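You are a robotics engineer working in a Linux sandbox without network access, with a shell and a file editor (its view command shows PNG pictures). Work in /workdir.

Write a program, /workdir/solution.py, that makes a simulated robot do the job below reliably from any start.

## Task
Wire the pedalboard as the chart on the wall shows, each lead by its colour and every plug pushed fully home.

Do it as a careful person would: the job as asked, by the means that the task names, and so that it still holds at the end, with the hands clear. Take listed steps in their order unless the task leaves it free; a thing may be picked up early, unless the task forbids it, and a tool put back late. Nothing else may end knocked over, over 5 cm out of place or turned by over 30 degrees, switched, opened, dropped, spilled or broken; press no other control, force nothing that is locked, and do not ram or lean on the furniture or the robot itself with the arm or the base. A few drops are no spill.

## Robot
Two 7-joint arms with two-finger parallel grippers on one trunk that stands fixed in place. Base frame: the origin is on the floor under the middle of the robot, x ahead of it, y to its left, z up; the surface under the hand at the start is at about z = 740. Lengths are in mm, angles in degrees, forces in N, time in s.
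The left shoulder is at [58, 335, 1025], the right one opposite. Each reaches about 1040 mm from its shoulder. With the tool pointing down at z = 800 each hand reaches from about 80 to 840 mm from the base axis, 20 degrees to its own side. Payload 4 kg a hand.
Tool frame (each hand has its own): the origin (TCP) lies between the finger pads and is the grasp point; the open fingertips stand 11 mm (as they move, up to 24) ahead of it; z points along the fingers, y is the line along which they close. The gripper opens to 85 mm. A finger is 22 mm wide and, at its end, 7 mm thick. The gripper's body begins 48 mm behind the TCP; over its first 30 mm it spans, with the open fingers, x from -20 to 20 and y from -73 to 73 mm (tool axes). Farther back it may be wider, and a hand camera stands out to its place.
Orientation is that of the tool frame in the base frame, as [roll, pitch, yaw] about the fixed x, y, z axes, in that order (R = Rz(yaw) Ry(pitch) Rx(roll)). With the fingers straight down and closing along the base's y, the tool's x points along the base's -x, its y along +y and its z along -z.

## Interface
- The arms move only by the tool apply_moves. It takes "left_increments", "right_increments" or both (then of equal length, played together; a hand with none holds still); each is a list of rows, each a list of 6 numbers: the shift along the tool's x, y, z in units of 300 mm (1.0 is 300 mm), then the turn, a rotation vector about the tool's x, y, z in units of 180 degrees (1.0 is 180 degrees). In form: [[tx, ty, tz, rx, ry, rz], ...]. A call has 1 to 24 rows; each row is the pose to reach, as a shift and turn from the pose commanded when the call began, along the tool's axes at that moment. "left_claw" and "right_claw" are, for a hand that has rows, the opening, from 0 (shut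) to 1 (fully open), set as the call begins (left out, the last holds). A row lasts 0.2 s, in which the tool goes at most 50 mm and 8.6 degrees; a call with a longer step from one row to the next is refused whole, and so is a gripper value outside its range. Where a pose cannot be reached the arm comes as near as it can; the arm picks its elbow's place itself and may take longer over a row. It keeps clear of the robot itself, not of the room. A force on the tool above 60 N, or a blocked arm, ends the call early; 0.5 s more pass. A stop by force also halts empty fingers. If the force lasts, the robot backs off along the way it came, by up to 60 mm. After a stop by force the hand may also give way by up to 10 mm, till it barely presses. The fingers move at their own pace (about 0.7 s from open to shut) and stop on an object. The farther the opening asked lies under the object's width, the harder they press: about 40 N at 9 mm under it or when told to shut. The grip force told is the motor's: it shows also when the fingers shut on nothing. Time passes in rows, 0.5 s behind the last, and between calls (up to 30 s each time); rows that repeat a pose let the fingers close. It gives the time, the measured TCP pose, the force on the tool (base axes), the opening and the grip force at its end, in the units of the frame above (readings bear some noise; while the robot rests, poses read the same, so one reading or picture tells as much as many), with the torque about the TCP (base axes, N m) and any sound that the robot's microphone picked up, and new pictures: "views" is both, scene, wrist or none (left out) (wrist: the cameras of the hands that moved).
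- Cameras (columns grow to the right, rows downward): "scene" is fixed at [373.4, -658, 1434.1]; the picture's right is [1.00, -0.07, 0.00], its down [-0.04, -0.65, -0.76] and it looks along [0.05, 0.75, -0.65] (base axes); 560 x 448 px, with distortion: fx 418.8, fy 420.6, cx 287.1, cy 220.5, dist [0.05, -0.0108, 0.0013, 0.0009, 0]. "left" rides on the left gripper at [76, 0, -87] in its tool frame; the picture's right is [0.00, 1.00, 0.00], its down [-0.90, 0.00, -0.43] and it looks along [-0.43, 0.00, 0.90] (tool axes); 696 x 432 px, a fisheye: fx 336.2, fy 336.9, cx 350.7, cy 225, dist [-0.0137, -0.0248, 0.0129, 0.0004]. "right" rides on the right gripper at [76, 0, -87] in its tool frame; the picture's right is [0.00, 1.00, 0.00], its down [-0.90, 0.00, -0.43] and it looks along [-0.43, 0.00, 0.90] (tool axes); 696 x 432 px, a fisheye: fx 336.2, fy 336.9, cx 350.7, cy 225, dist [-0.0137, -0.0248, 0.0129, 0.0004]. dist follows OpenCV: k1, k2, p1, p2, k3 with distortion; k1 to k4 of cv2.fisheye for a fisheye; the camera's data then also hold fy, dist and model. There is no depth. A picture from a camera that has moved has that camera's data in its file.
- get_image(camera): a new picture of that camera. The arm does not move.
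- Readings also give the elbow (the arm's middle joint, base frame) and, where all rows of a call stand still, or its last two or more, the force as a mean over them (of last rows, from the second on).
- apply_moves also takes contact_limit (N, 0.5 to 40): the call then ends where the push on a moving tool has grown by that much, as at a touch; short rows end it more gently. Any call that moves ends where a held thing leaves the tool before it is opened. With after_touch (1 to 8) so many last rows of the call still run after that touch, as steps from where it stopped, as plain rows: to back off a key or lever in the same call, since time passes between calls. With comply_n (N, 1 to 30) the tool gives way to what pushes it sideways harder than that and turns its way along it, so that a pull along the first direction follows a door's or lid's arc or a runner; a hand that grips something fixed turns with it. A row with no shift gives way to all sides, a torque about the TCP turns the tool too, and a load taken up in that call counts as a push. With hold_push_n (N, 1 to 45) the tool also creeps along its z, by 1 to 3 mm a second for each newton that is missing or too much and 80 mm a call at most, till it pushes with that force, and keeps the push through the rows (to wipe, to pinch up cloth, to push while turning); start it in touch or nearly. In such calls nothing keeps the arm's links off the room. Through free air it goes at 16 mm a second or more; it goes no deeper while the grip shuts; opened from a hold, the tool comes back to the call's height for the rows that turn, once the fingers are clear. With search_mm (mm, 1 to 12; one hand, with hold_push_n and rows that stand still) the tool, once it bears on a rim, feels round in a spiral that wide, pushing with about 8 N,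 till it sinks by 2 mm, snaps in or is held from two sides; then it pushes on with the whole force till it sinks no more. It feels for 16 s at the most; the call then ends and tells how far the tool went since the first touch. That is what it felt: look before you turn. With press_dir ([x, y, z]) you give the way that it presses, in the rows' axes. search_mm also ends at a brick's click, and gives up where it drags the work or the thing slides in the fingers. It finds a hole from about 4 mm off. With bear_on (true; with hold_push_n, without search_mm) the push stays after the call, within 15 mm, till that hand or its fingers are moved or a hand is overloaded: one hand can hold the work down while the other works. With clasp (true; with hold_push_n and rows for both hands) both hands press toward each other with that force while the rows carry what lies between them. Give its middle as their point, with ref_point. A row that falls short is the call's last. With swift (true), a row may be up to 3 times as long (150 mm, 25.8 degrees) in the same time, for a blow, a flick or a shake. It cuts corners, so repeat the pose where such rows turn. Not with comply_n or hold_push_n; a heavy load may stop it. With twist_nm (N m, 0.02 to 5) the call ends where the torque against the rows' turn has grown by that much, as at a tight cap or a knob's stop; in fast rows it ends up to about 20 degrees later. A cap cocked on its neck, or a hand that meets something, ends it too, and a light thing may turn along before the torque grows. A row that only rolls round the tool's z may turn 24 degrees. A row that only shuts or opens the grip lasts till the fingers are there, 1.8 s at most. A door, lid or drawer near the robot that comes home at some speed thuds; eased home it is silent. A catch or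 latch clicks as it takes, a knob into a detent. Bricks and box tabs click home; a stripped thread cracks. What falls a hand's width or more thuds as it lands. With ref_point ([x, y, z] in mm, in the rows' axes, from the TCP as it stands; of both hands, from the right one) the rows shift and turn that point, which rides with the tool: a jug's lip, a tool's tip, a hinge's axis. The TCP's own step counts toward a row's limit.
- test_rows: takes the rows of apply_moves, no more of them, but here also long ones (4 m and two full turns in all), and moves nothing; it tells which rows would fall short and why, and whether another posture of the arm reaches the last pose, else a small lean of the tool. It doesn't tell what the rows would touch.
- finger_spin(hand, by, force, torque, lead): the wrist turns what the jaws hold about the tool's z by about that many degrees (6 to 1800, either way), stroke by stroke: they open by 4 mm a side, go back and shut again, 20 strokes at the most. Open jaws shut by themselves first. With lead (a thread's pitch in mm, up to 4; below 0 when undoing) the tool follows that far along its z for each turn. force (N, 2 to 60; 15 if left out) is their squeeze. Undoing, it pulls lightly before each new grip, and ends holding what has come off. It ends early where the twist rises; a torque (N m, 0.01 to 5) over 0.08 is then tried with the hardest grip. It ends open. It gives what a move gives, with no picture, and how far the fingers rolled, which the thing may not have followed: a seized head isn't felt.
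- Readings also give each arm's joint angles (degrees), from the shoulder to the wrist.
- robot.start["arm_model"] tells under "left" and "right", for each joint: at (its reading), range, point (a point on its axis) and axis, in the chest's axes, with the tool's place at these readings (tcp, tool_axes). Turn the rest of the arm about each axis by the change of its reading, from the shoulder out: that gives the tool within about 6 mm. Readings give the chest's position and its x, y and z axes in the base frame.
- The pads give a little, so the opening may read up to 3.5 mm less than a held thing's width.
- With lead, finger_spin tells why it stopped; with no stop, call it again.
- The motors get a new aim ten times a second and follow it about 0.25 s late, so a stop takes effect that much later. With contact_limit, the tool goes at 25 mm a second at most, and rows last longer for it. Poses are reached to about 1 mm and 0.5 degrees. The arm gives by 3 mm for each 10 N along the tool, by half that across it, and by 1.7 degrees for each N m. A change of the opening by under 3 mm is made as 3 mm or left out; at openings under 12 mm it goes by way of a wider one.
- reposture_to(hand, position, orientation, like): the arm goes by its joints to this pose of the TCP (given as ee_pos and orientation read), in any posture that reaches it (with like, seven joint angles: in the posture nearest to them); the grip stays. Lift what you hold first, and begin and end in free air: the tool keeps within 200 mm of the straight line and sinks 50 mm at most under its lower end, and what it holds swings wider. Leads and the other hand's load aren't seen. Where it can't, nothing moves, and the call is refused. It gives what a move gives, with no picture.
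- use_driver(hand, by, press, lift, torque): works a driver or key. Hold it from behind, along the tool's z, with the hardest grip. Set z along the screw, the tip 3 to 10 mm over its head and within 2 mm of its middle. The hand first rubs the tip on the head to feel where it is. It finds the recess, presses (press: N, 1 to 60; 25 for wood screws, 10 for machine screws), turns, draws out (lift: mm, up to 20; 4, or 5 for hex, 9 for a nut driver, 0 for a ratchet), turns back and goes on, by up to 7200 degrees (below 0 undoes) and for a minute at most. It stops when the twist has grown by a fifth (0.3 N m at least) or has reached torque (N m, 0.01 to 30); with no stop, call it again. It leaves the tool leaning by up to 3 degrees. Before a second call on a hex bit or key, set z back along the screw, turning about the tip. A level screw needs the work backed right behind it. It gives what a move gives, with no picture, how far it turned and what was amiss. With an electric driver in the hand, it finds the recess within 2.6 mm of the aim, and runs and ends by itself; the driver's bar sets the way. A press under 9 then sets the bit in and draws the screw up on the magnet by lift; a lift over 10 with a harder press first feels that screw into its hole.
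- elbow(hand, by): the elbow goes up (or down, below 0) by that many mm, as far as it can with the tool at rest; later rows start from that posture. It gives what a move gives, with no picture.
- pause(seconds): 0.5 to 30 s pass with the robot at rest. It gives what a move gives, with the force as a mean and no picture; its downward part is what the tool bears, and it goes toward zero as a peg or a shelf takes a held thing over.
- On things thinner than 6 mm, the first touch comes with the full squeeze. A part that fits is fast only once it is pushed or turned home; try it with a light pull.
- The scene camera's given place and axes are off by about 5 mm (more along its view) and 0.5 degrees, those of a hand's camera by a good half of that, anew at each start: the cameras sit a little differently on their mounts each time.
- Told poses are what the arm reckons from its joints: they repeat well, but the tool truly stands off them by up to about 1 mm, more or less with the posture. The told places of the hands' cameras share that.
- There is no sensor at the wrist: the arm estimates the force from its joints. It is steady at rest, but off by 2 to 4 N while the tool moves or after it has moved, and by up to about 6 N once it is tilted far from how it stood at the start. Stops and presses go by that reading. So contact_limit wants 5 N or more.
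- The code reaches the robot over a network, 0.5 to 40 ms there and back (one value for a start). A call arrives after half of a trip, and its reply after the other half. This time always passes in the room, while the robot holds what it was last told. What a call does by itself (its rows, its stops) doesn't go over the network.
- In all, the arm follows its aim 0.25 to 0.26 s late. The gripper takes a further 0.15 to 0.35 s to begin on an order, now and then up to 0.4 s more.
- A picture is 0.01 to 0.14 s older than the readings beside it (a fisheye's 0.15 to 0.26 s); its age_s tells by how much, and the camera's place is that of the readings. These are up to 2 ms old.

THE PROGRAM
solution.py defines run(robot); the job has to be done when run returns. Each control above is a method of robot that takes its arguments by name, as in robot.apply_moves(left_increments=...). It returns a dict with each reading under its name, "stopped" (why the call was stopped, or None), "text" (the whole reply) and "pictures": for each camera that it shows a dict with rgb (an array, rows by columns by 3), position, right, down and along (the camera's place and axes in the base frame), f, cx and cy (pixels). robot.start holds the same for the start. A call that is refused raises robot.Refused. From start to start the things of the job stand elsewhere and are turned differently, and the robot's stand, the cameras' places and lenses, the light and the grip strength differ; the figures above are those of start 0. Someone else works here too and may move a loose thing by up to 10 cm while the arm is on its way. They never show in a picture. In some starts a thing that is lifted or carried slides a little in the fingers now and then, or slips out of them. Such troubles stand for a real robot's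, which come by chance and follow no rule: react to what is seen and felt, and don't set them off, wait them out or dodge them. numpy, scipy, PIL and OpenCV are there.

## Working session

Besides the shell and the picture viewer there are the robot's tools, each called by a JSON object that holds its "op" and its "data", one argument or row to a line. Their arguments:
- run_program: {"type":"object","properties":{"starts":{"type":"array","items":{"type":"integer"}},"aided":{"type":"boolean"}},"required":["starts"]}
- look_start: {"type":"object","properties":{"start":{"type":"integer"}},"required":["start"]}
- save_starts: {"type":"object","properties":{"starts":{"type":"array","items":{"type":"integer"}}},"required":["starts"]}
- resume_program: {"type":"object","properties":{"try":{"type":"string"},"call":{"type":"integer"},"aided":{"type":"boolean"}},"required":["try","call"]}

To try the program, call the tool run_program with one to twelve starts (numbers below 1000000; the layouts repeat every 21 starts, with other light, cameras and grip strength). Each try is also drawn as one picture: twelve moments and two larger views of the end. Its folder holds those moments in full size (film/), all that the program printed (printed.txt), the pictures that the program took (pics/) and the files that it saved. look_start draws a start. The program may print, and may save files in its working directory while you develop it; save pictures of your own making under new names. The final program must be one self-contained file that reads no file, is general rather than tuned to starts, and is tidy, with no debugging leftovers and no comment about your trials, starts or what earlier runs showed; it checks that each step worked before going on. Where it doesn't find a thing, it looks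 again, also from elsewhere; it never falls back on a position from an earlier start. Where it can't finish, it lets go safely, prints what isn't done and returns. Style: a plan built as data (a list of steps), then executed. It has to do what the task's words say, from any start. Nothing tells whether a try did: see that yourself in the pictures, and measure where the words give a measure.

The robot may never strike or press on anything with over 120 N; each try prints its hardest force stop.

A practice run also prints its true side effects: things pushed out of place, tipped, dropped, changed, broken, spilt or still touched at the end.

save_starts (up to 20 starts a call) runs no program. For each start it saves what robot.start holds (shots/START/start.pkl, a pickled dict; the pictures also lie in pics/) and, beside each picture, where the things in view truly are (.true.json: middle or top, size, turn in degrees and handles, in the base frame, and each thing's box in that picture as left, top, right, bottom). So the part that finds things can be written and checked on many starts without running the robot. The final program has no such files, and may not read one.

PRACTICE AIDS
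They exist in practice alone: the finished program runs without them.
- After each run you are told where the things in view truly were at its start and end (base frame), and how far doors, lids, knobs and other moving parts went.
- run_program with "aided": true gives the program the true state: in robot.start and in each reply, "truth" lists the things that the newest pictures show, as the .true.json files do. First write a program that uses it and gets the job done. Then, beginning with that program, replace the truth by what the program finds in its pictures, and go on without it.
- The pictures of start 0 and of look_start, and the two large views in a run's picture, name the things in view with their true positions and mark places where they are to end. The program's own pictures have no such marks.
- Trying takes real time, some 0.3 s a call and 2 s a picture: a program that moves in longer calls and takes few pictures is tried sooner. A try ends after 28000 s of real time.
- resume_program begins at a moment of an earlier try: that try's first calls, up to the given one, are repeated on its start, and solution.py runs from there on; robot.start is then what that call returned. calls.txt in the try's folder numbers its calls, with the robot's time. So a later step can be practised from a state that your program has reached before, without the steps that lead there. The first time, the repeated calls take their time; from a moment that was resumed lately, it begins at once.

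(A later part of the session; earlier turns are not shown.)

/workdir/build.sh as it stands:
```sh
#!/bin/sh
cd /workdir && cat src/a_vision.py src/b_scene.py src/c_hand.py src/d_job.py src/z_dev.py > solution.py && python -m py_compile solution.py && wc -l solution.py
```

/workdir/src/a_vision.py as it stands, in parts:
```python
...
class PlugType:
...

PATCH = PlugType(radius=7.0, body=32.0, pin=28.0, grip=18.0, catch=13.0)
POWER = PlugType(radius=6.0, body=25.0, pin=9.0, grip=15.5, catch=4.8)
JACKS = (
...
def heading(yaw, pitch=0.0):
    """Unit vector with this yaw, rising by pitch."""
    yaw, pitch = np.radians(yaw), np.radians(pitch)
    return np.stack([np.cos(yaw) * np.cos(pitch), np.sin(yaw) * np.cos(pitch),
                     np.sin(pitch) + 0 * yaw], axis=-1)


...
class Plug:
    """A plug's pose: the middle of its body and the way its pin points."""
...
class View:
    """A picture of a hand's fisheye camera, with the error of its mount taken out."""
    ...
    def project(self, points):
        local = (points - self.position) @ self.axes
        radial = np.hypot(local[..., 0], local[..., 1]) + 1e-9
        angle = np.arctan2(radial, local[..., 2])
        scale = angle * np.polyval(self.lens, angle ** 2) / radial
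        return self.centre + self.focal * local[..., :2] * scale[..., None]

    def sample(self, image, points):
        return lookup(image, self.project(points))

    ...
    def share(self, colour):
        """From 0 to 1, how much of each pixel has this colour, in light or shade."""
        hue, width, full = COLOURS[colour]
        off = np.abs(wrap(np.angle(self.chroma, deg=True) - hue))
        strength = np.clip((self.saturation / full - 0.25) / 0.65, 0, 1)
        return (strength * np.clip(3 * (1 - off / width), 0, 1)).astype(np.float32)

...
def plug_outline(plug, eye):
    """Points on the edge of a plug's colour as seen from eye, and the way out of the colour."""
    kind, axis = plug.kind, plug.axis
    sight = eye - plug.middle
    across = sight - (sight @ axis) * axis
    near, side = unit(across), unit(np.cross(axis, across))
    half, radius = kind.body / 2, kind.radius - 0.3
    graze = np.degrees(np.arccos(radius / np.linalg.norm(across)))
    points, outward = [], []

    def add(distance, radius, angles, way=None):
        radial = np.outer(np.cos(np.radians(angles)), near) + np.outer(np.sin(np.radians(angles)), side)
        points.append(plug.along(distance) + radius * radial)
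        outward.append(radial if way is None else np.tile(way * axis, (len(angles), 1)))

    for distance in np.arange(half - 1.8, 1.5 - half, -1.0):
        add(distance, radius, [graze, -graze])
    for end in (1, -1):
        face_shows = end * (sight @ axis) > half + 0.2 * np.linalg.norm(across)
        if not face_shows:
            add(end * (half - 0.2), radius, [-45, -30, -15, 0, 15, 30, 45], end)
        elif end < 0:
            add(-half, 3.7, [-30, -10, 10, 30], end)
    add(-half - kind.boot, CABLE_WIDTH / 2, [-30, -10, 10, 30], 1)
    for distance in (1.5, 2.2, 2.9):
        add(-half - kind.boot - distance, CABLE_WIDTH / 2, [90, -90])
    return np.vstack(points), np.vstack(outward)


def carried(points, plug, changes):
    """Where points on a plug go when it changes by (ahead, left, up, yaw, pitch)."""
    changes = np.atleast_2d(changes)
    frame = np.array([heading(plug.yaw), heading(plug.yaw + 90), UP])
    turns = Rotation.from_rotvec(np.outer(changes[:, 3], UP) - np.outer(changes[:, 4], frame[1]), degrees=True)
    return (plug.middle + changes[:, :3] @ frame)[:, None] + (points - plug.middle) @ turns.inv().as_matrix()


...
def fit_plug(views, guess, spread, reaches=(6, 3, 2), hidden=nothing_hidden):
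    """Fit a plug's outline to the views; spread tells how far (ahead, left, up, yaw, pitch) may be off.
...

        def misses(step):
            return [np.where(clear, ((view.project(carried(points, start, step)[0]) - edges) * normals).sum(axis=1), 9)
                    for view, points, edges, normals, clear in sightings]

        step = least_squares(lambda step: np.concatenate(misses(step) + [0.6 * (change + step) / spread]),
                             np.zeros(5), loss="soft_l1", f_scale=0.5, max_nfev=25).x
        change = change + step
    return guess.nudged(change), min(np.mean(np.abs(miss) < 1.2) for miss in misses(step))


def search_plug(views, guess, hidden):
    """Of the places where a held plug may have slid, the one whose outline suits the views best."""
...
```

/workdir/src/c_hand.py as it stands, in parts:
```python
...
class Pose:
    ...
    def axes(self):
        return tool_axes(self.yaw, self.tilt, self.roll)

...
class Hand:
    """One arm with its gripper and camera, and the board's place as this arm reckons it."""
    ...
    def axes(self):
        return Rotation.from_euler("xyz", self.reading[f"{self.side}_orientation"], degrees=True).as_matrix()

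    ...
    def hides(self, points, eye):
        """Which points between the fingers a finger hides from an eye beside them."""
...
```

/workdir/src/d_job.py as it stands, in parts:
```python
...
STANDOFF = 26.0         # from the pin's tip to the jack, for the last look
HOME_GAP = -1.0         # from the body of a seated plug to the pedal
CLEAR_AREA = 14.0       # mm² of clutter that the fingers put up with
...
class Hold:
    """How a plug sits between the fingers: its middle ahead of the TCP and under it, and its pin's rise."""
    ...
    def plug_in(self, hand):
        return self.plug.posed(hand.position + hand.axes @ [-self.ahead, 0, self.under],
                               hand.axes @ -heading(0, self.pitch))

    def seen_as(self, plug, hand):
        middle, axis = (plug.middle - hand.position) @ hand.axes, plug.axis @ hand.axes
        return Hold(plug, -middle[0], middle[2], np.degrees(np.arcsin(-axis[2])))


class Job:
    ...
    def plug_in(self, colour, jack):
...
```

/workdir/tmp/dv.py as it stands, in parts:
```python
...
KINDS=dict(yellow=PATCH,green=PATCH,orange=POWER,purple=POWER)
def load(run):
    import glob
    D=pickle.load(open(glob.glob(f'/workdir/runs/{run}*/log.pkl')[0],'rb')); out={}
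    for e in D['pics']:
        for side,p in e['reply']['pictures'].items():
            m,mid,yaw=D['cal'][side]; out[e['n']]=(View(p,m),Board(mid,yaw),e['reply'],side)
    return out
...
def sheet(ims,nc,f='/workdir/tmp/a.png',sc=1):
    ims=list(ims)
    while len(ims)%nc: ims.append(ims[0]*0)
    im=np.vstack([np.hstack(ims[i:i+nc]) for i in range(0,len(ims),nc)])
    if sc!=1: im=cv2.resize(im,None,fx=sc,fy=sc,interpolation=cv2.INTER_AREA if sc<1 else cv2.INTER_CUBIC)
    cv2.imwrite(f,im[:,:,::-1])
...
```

View /workdir/tmp/a.png

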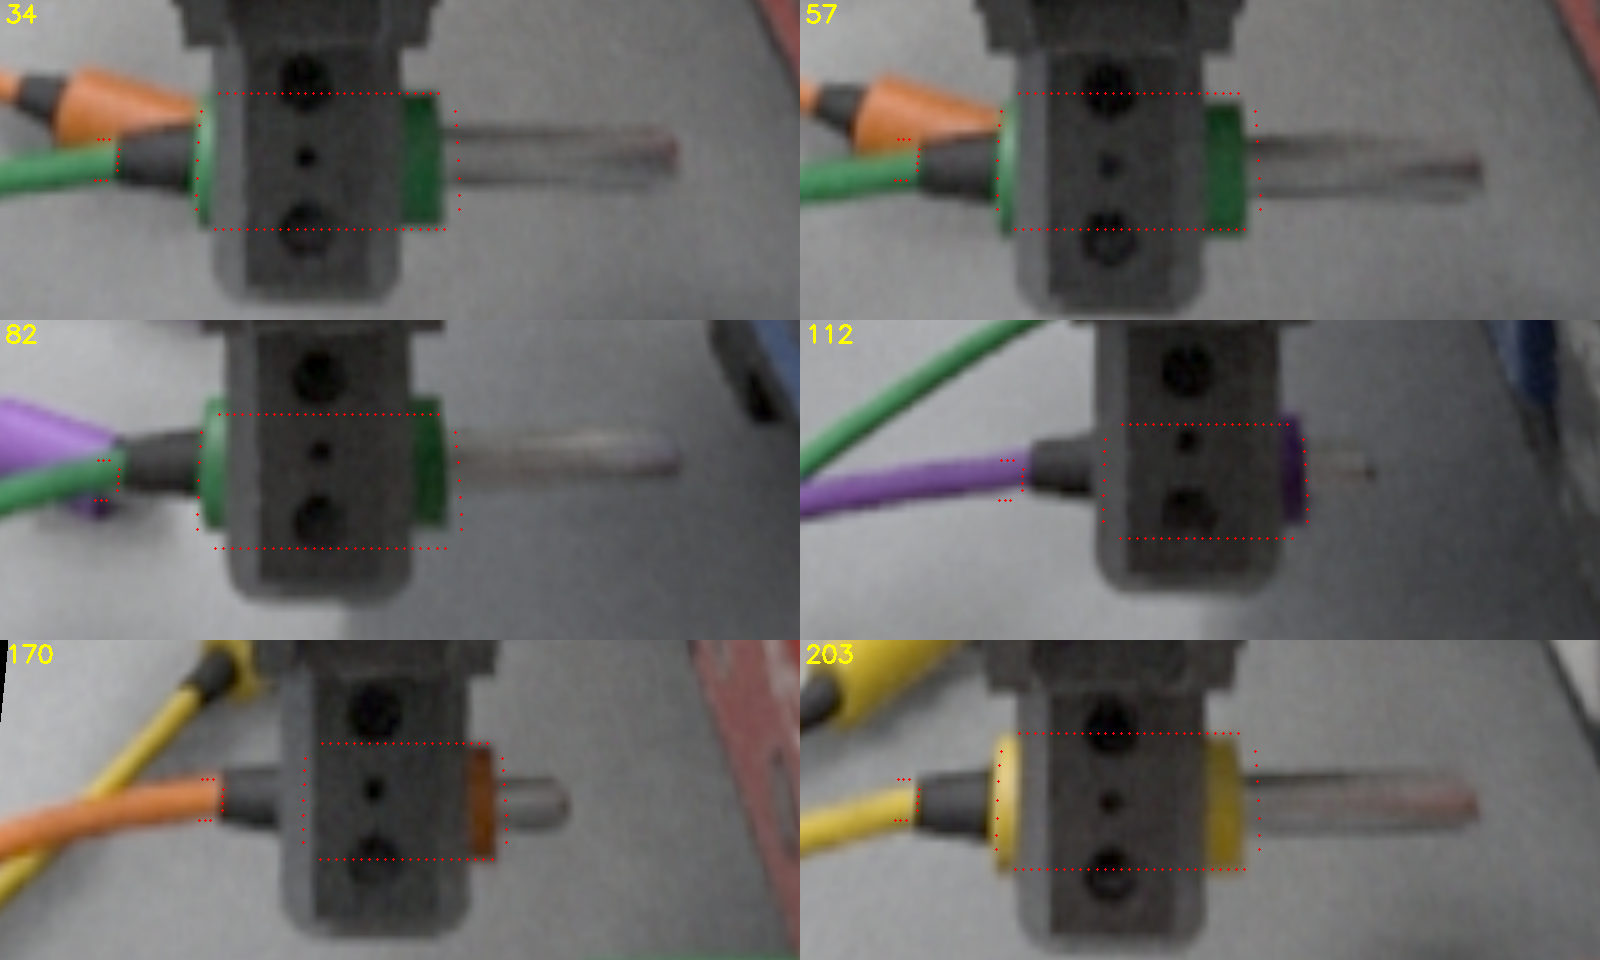

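```bash
cd /workdir && cat > tmp/t5.py <<'E'
exec(open('/workdir/tmp/dv.py').read().split("if __name__")[0])
exec(open('/workdir/src/c_hand.py').read()); exec(open('/workdir/src/d_job.py').read())
import glob
def pairs(run):
    D=pickle.load(open(glob.glob(f'/workdir/runs/{run}*/log.pkl')[0],'rb')); P=load(run)
    for n,(v,b,rep,side) in P.items():
        if n-1 in P and P[n-1][3]!=side and abs(abs(rep[side+'_orientation'][0])-180)>30:
            own,ob,orep,oside=P[n-1]
            h=Hand.__new__(Hand); h.side=oside; h.reading=orep; h.board=ob
            T=orep.get('truth'); t=None
            if T:
                T=T['things'] if isinstance(T,dict) else T
                t=min([t for t in T if 'plug' in t['name']],key=lambda t:np.linalg.norm(np.array(t['centre'])-h.position))
                col=t['name'].split()[0]
            else:
                col=max(KINDS,key=lambda c:own.sample(own.share(c),h.position-np.array([[k,0,12] for k in range(-8,8)])).mean())
            yield n,h,own,View(v.picture,D['cal'][side][0],ob.middle-b.middle),col,t
if __name__=='__main__':
  for run in sys.argv[1:]:
    for n,h,own,bes,col,t in pairs(run):
        k=KINDS[col]; hold=Hold(Plug(col,k,np.zeros(3),heading(0.)),k.grip-k.body/2,24-k.radius)
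        ex=hold.plug_in(h); t0=time.time()
        g=search_plug([own,bes],ex,h.hides)
        seen,q=fit_plug([own,bes],g,np.array([3,1,3,.3,8]),(3,2),h.hides)
        a,b=hold.seen_as(g,h),hold.seen_as(seen,h)
        print(n,col[:3],h.side[0],'search',np.array([a.ahead,a.under,a.pitch]).round(1),'fit',np.array([b.ahead,b.under,b.pitch]).round(1),'q',round(q,2),'c',((seen.tip+seen.tail)/2-h.position).round(1),'tipz',round((seen.tip-h.position)[2],1),'truth',t and ((np.array(t['centre'])-h.position).round(1),t['tilt']))
E
python tmp/t5.py 012_start0 012_start5
cat > tmp/t6.py <<'E'
exec(open('/workdir/tmp/t5.py').read().split("if __name__")[0])
ims=[]
for n,h,own,bes,col,t in pairs(sys.argv[1]):
    if n not in map(int,sys.argv[2:]): continue
    k=KINDS[col]; hold=Hold(Plug(col,k,np.zeros(3),heading(0.)),k.grip-k.body/2,24-k.radius)
    ex=hold.plug_in(h)
    g=search_plug([own,bes],ex,h.hides)
    seen,q=fit_plug([own,bes],g,np.array([3,1,3,.3,8]),(3,2),h.hides)
    row=[]
    for v in own,bes:
        c=v.project(ex.middle).astype(int); S=4; R=70
        im=cv2.resize((255*(v.picture['rgb'][c[1]-R:c[1]+R,c[0]-R:c[0]+R]/255.)**.7).astype(np.uint8),None,fx=S,fy=S,interpolation=cv2.INTER_CUBIC)
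        o,_=plug_outline(seen,v.position); hid=h.hides(o,v.position)
        for p,hh in zip(v.project(o),hid):
            if not hh: cv2.circle(im,((p-c+R+.5)*S-.5).round().astype(int).tolist(),1,(255,0,0),-1)
        row.append(im)
    ims.append(np.vstack(row))
sheet(ims,len(ims))
E
python tmp/t6.py 012_start0 34 170 203
```

```text
34 gre l search [ 0.5 17.  -0. ] fit [ 1.5 19.  -3.7] q 0.38 c [ 10.6  -0.3 -19.5] tipz -21.7 truth (array([ 11.3,   0.9, -17.3]), 90)
40 gre l search [ 0.4 18.4  0. ] fit [ 1.7 19.1 -1.6] q 0.36 c [ 11.9  -0.3 -18.6] tipz -17.3 truth (array([ 12.2,   1. , -16.5]), 94)
57 gre l search [ 0.5 18.5 -0. ] fit [ 1.4 19.6 -0.6] q 0.57 c [ 10.4  -0.6 -19.7] tipz -20.1 truth (array([ 10.9,   1.1, -17.5]), 90)
82 gre r search [ 0.5 17.   0. ] fit [ 2.1 18.2 -2.7] q 0.5 c [ 11.1   0.  -18.6] tipz -20.2 truth (array([ 11.2,  -0.2, -16.9]), 90)
88 gre r search [ 0.6 15.4  4. ] fit [ 1.6 17.5 -1.4] q 0.45 c [ 11.4   0.1 -17.2] tipz -16.5 truth (array([ 11.4,   0.4, -16.1]), 93)
112 pur r search [ 3. 18. -4.] fit [ 2.9 17.8 -2.3] q 0.63 c [  2.5  -0.5 -17.8] tipz -18.6 truth (array([  2.3,   0.2, -17.6]), 90)
131 pur r search [ 3. 18. -0.] fit [ 2.9 17.9 -1.4] q 0.75 c [  2.4  -0.5 -17.9] tipz -18.4 truth (array([  2.3,  -0.5, -18.6]), 90)
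151 ora l search [ 3.  19.5 -0. ] fit [ 3.  19.3 -0.8] q 0.83 c [  2.6  -0.6 -19.3] tipz -19.5 truth (array([  3. ,   0.4, -18.4]), 90)
170 ora l search [ 3. 18.  0.] fit [ 2.5 18.2 -2.4] q 0.77 c [  2.1  -0.3 -18.2] tipz -19.0 truth (array([  2. ,   0.9, -18.3]), 89)
184 ora l search [ 3.  19.5 -4. ] fit [ 2.1 18.5 -3.5] q 0.71 c [  1.6  -0.3 -18.4] tipz -19.7 truth (array([  2.3,   0.7, -17.9]), 87)
203 yel l search [ 0.5 17.  -0. ] fit [ 1.  18.5 -2.9] q 0.65 c [ 10.   -0.5 -18.9] tipz -20.5 truth (array([ 10.7,   0.5, -17.4]), 90)
226 yel l search [ 0.5 17.   0. ] fit [ 1.7 18.2 -1.9] q 0.61 c [ 10.7  -0.5 -18.5] tipz -19.7 truth (array([ 10.8,   1. , -16.8]), 90)
33 gre r search [ 0.5 17.  -0. ] fit [ 2.4 19.1 -4.1] q 0.4 c [ 11.3  -0.  -19.7] tipz -22.3 truth (array([ 11.5,   0.2, -17.5]), 90)
39 gre r search [ 0.5 16.9 -0. ] fit [ 0.8 17.7 -1.1] q 0.33 c [ 10.8  -0.4 -17.3] tipz -15.8 truth (array([ 12.4,   0.1, -16.9]), 94)
63 gre r search [ 0.5 17.  -0. ] fit [ 2.  18.  -1.9] q 0.48 c [ 11.   -0.2 -18.3] tipz -19.5 truth (array([ 11.9,  -0.4, -18. ]), 90)
86 pur r search [ 3. 18.  0.] fit [ 2.7 17.9 -1.4] q 0.65 c [  2.2  -0.1 -17.9] tipz -18.5 truth (array([  2.2,   0.3, -18.3]), 90)
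105 pur r search [ 3. 18.  0.] fit [ 2.9 17.7  0.2] q 0.66 c [  2.4  -0.  -17.7] tipz -17.6 truth (array([  2.8,   0.4, -18.7]), 92)
125 ora l search [ 3.  19.5 -0. ] fit [ 2.6 19.  -1.2] q 0.59 c [  2.1   0.7 -19. ] tipz -19.5 truth (array([  2.1,   0. , -19.4]), 90)
144 ora l search [ 3. 18. -0.] fit [ 2.4 17.9 -0.5] q 0.59 c [  1.9   0.6 -17.9] tipz -18.1 truth (array([  1.8,   0.3, -18.2]), 90)
163 yel l search [ 0.5 17.   0. ] fit [ 1.7 18.1 -0.2] q 0.59 c [ 10.7   0.  -18.1] tipz -18.1 truth (array([ 11.5,   0.2, -17.2]), 90)
186 yel l search [ 0.5 17.  -0. ] fit [ 1.3 17.8 -0.3] q 0.65 c [ 10.3   0.7 -17.8] tipz -18.0 truth (array([ 11.6,  -0.4, -17.3]), 90)Traceback (most recent call last):
  File "/workdir/tmp/t6.py", line 1, in <module>
    exec(open('/workdir/tmp/t5.py').read().split("if __name__")[0])
    ~~~~^^^^^^^^^^^^^^^^^^^^^^^^^^^^^^^^^^^^^^^^^^^^^^^^^^^^^^^^^^^
  File "<string>", line 1
    exec(open('/workdir/tmp/dv.py').read().split("
                                                 ^
SyntaxError: unterminated string literal (detected at line 1)
```

View /workdir/tmp/a.png

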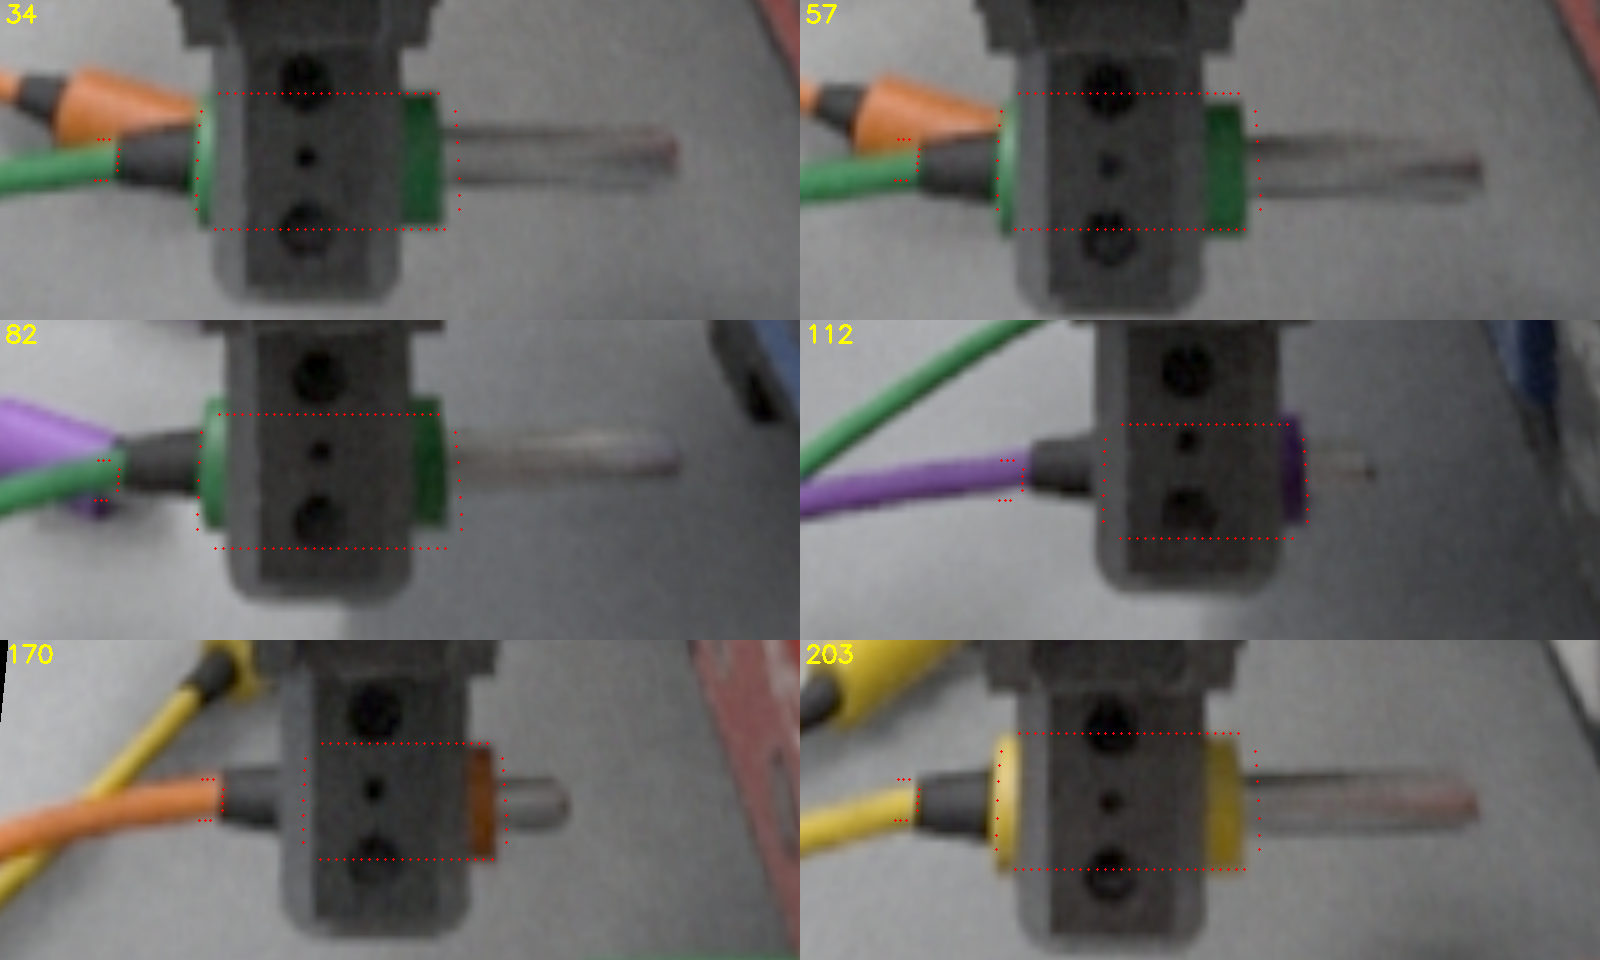

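```bash
cd /workdir && sed -i '1s/.*/exec(open("\/workdir\/tmp\/t5.py").read().rsplit("if __name__",1)[0])/' tmp/t6.py && python tmp/t6.py 012_start0 34 170 203
```

```text
(no output)
```

View /workdir/tmp/a.png

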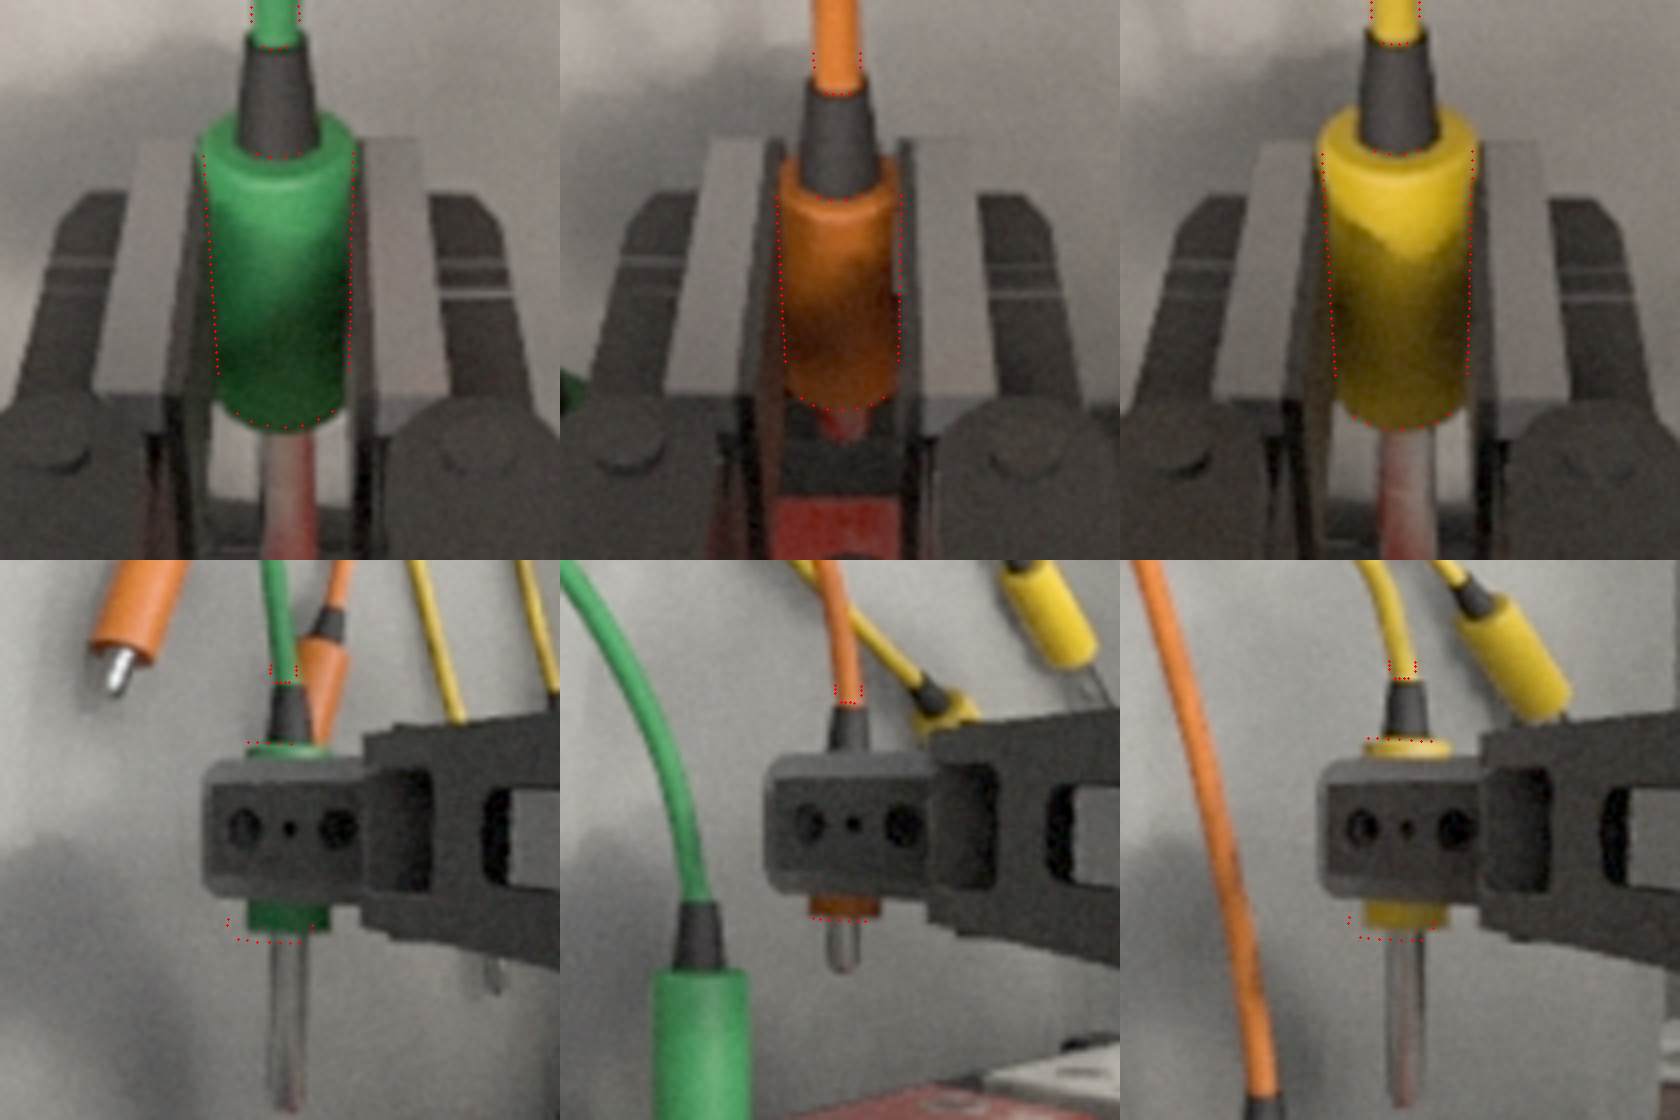

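```bash
cd /workdir && python - <<'E'
import re
p='src/a_vision.py'; s=open(p).read()
s=s.replace("PATCH = PlugType(radius=7.0, body=32.0, pin=28.0, grip=18.0, catch=13.0)","PATCH = PlugType(radius=7.0, body=30.0, pin=30.0, grip=17.0, catch=14.0)")
s=s.replace("POWER = PlugType(radius=6.0, body=25.0, pin=9.0, grip=15.5, catch=4.8)","POWER = PlugType(radius=6.0, body=24.0, pin=10.0, grip=15.5, catch=5.3)")
s=s.replace("""    for distance in np.arange(half - 1.8, 1.5 - half, -1.0):
""","""    for distance in (half - 0.9) * np.sin(np.radians(np.linspace(-80, 80, 19))):
""")
s=s.replace("""        def misses(step):
            return [np.where(clear, ((view.project(carried(points, start, step)[0]) - edges) * normals).sum(axis=1), 9)
                    for view, points, edges, normals, clear in sightings]

        step = least_squares(lambda step: np.concatenate(misses(step) + [0.6 * (change + step) / spread]),
                             np.zeros(5), loss="soft_l1", f_scale=0.5, max_nfev=25).x
        change = change + step
""","""        def misses(step):
            gaps = [((view.project(carried(points, start, step)[0]) - edges) * normals).sum(axis=1)
                    for view, points, edges, normals, _ in sightings]
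            return [np.where(each[-1], gap - blur, 9) for each, gap, blur in zip(sightings, gaps, step[5:])]

        step = least_squares(lambda step: np.concatenate(misses(step) + [0.6 * (change + step[:5]) / spread, step[5:]]),
                             np.zeros(5 + len(views)), loss="soft_l1", f_scale=0.5, max_nfev=25).x
        change = change + step[:5]
""")
open(p,'w').write(s)
p='src/d_job.py'; s=open(p).read()
s=s.replace("HOME_GAP = -1.0 ","HOME_GAP = 0.0 ")
open(p,'w').write(s)
E
python tmp/t5.py 012_start0 012_start5; python tmp/t6.py 012_start0 34 170 82
```

```text
34 gre l search [ 0.5 17.  -0. ] fit [ 0.9 17.6 -0.4] q 0.8 c [ 10.9  -0.4 -17.7] tipz -17.8 truth (array([ 11.3,   0.9, -17.3]), 90)
40 gre l search [ 0.5 16.9  0. ] fit [ 1.3 17.5  0.2] q 0.75 c [ 12.4  -0.4 -16.7] tipz -14.4 truth (array([ 12.2,   1. , -16.5]), 94)
57 gre l search [ 2.  18.5 -0. ] fit [ 1.3 18.3  0.4] q 0.77 c [ 11.3  -0.6 -18.2] tipz -18.1 truth (array([ 10.9,   1.1, -17.5]), 90)
82 gre r search [ 2. 17.  0.] fit [ 1.3 16.6  1.1] q 0.77 c [ 11.3   0.1 -16.4] tipz -15.7 truth (array([ 11.2,  -0.2, -16.9]), 90)
88 gre r search [ 0.6 15.4  4. ] fit [ 1.1 16.1  1.2] q 0.78 c [ 11.8   0.1 -15.3] tipz -13.0 truth (array([ 11.4,   0.4, -16.1]), 93)
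112 pur r search [ 3.5 18.  -4. ] fit [ 2.6 16.7  0.4] q 0.75 c [  2.7  -0.3 -16.7] tipz -16.5 truth (array([  2.3,   0.2, -17.6]), 90)
131 pur r search [ 3.5 18.  -0. ] fit [ 2.8 17.1  1.2] q 0.86 c [  2.8  -0.3 -17.1] tipz -16.7 truth (array([  2.3,  -0.5, -18.6]), 90)
151 ora l search [ 3.5 19.5 -0. ] fit [ 2.9 18.5  1.7] q 0.83 c [  2.9  -0.6 -18.5] tipz -17.7 truth (array([  3. ,   0.4, -18.4]), 90)
170 ora l search [ 3.5 18.   0. ] fit [ 2.4 17.4  0. ] q 0.82 c [  2.4  -0.3 -17.4] tipz -17.3 truth (array([  2. ,   0.9, -18.3]), 89)
184 ora l search [ 2. 18. -0.] fit [ 1.9 17.5 -1.3] q 0.83 c [  2.   -0.4 -17.5] tipz -18.0 truth (array([  2.3,   0.7, -17.9]), 87)
203 yel l search [ 0.5 17.  -0. ] fit [ 0.1 16.9  0.5] q 0.9 c [ 10.2  -0.4 -16.8] tipz -16.3 truth (array([ 10.7,   0.5, -17.4]), 90)
226 yel l search [ 0.5 17.   0. ] fit [ 0.8 16.7  0.9] q 0.83 c [ 10.8  -0.4 -16.6] tipz -16.0 truth (array([ 10.8,   1. , -16.8]), 90)
33 gre r search [ 2. 17. -0.] fit [ 1.4 16.8  0.9] q 0.75 c [ 11.4  -0.2 -16.6] tipz -16.1 truth (array([ 11.5,   0.2, -17.5]), 90)
39 gre r search [ 2. 17. -0.] fit [ 1.4 17.   0.1] q 0.81 c [ 12.4  -0.5 -16.2] tipz -14.0 truth (array([ 12.4,   0.1, -16.9]), 94)
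63 gre r search [ 2. 17. -0.] fit [ 1.4 16.8  1.2] q 0.86 c [ 11.4  -0.3 -16.5] tipz -15.8 truth (array([ 11.9,  -0.4, -18. ]), 90)
86 pur r search [ 3.5 18.   0. ] fit [ 2.5 17.1  1.2] q 0.82 c [  2.5  -0.1 -17.1] tipz -16.6 truth (array([  2.2,   0.3, -18.3]), 90)
105 pur r search [ 3.5 18.   0. ] fit [ 2.8 17.1  2.8] q 0.83 c [  2.8  -0.1 -17.1] tipz -16.0 truth (array([  2.8,   0.4, -18.7]), 92)
125 ora l search [ 2. 18. -0.] fit [ 2.5 18.   1.9] q 0.86 c [  2.5   0.3 -18. ] tipz -17.3 truth (array([  2.1,   0. , -19.4]), 90)
144 ora l search [ 2.  16.5  4. ] fit [ 2.2 17.   2.2] q 0.88 c [  2.2   0.5 -17. ] tipz -16.2 truth (array([  1.8,   0.3, -18.2]), 90)
163 yel l search [ 2. 17.  0.] fit [ 1.6 16.9  1.3] q 0.8 c [ 11.6   0.2 -16.7] tipz -15.8 truth (array([ 11.5,   0.2, -17.2]), 90)
186 yel l search [ 0.5 17.  -0. ] fit [ 0.7 16.1  1.3] q 0.83 c [ 10.7   0.6 -15.9] tipz -15.1 truth (array([ 11.6,  -0.4, -17.3]), 90)
```

View /workdir/tmp/a.png

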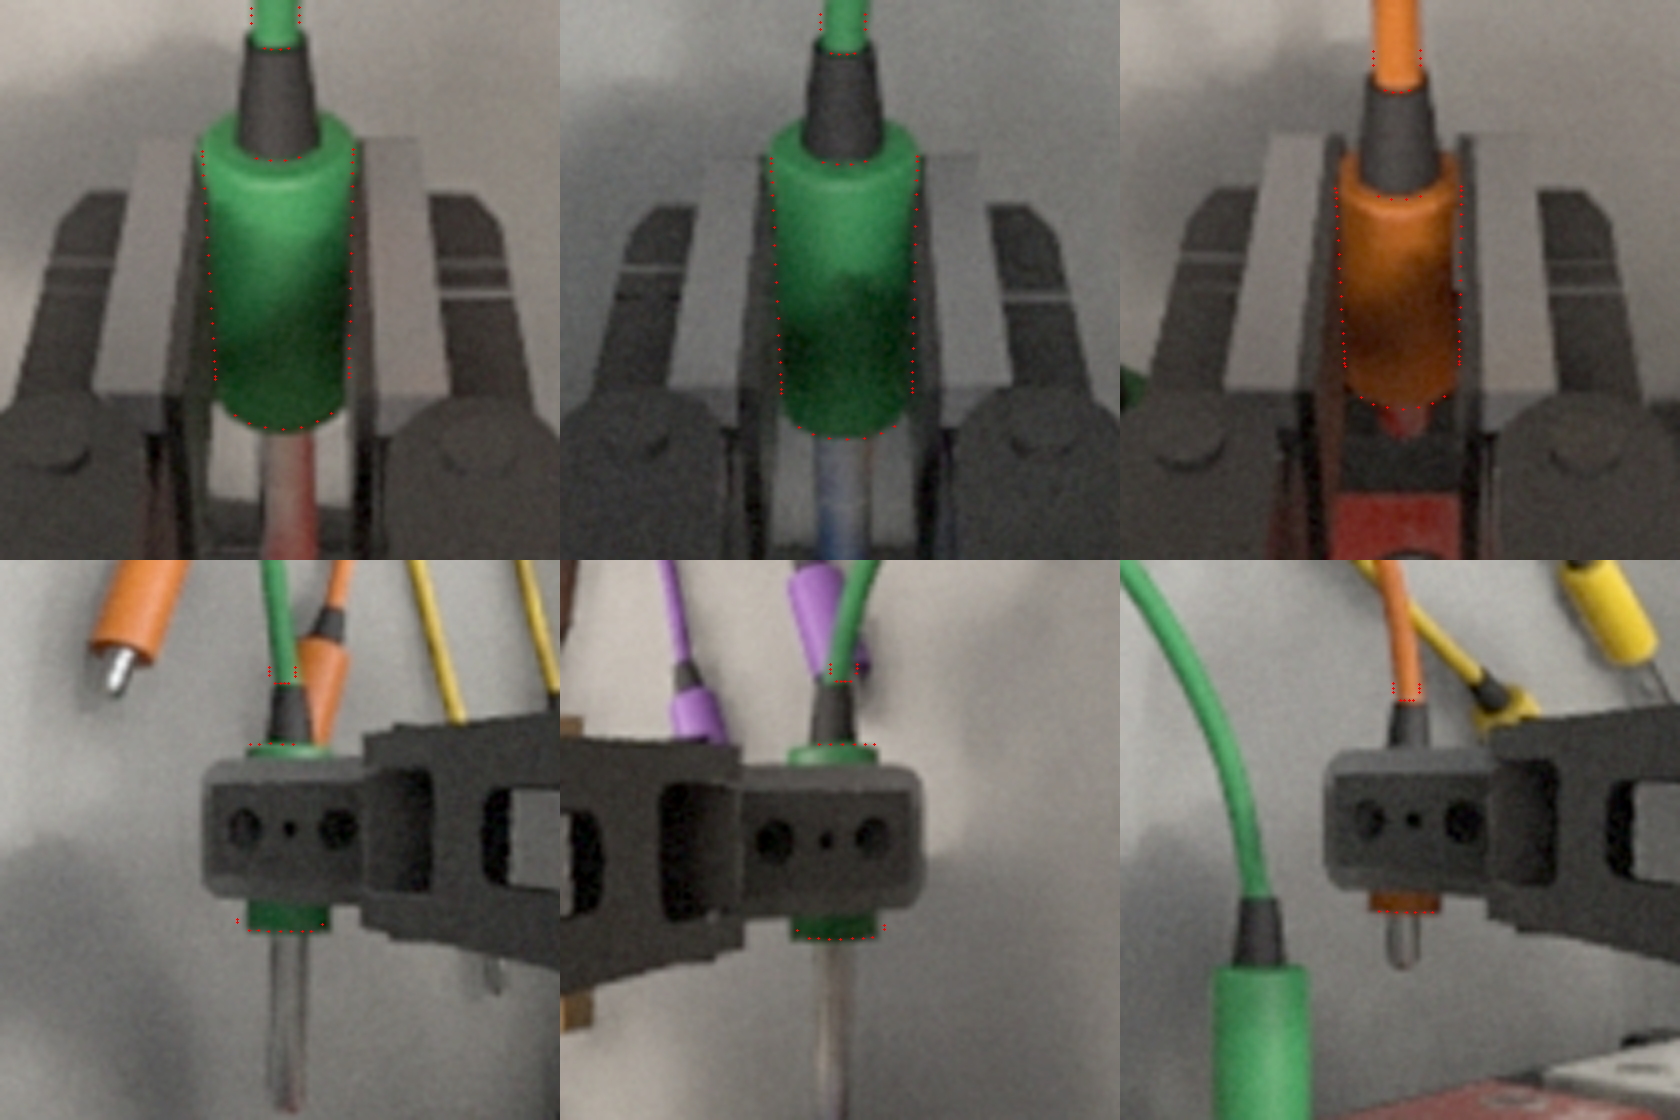

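```bash
cd /workdir && cat > tmp/t7.py <<'E'
exec(open("/workdir/tmp/t5.py").read().rsplit("if __name__",1)[0])
ims=[]
for run in sys.argv[1:]:
  for n,h,own,bes,col,t in pairs(run):
    s=np.sign((bes.position-h.position)@h.axes[:,1])
    xs=np.arange(-16,16,.2); zs=np.arange(-6,32,.2)
    loc=np.stack(np.broadcast_arrays(xs[None,:],s*(h.width/2+7),zs[:,None]),-1)
    g=bes.sample(bes.grey,h.position+loc@h.axes.T)
    im=np.repeat((255*(g/110).clip(0,1)).astype(np.uint8)[...,None],3,2).copy()
    for z in (0,10,20,30): cv2.line(im,(0,int((z+6)*5)),(12,int((z+6)*5)),(255,0,0))
    cv2.line(im,(80,0),(80,8),(255,0,0)); cv2.putText(im,f'{n}{h.side[0]}',(0,185),0,.5,(255,0,0),1); ims.append(im)
print(((bes.position-h.position)@h.axes))
sheet(ims,7,sc=1.3)
E
python tmp/t7.py 012_start0 012_start5
```

```text
[   1.84 -167.72 -111.7 ]
```

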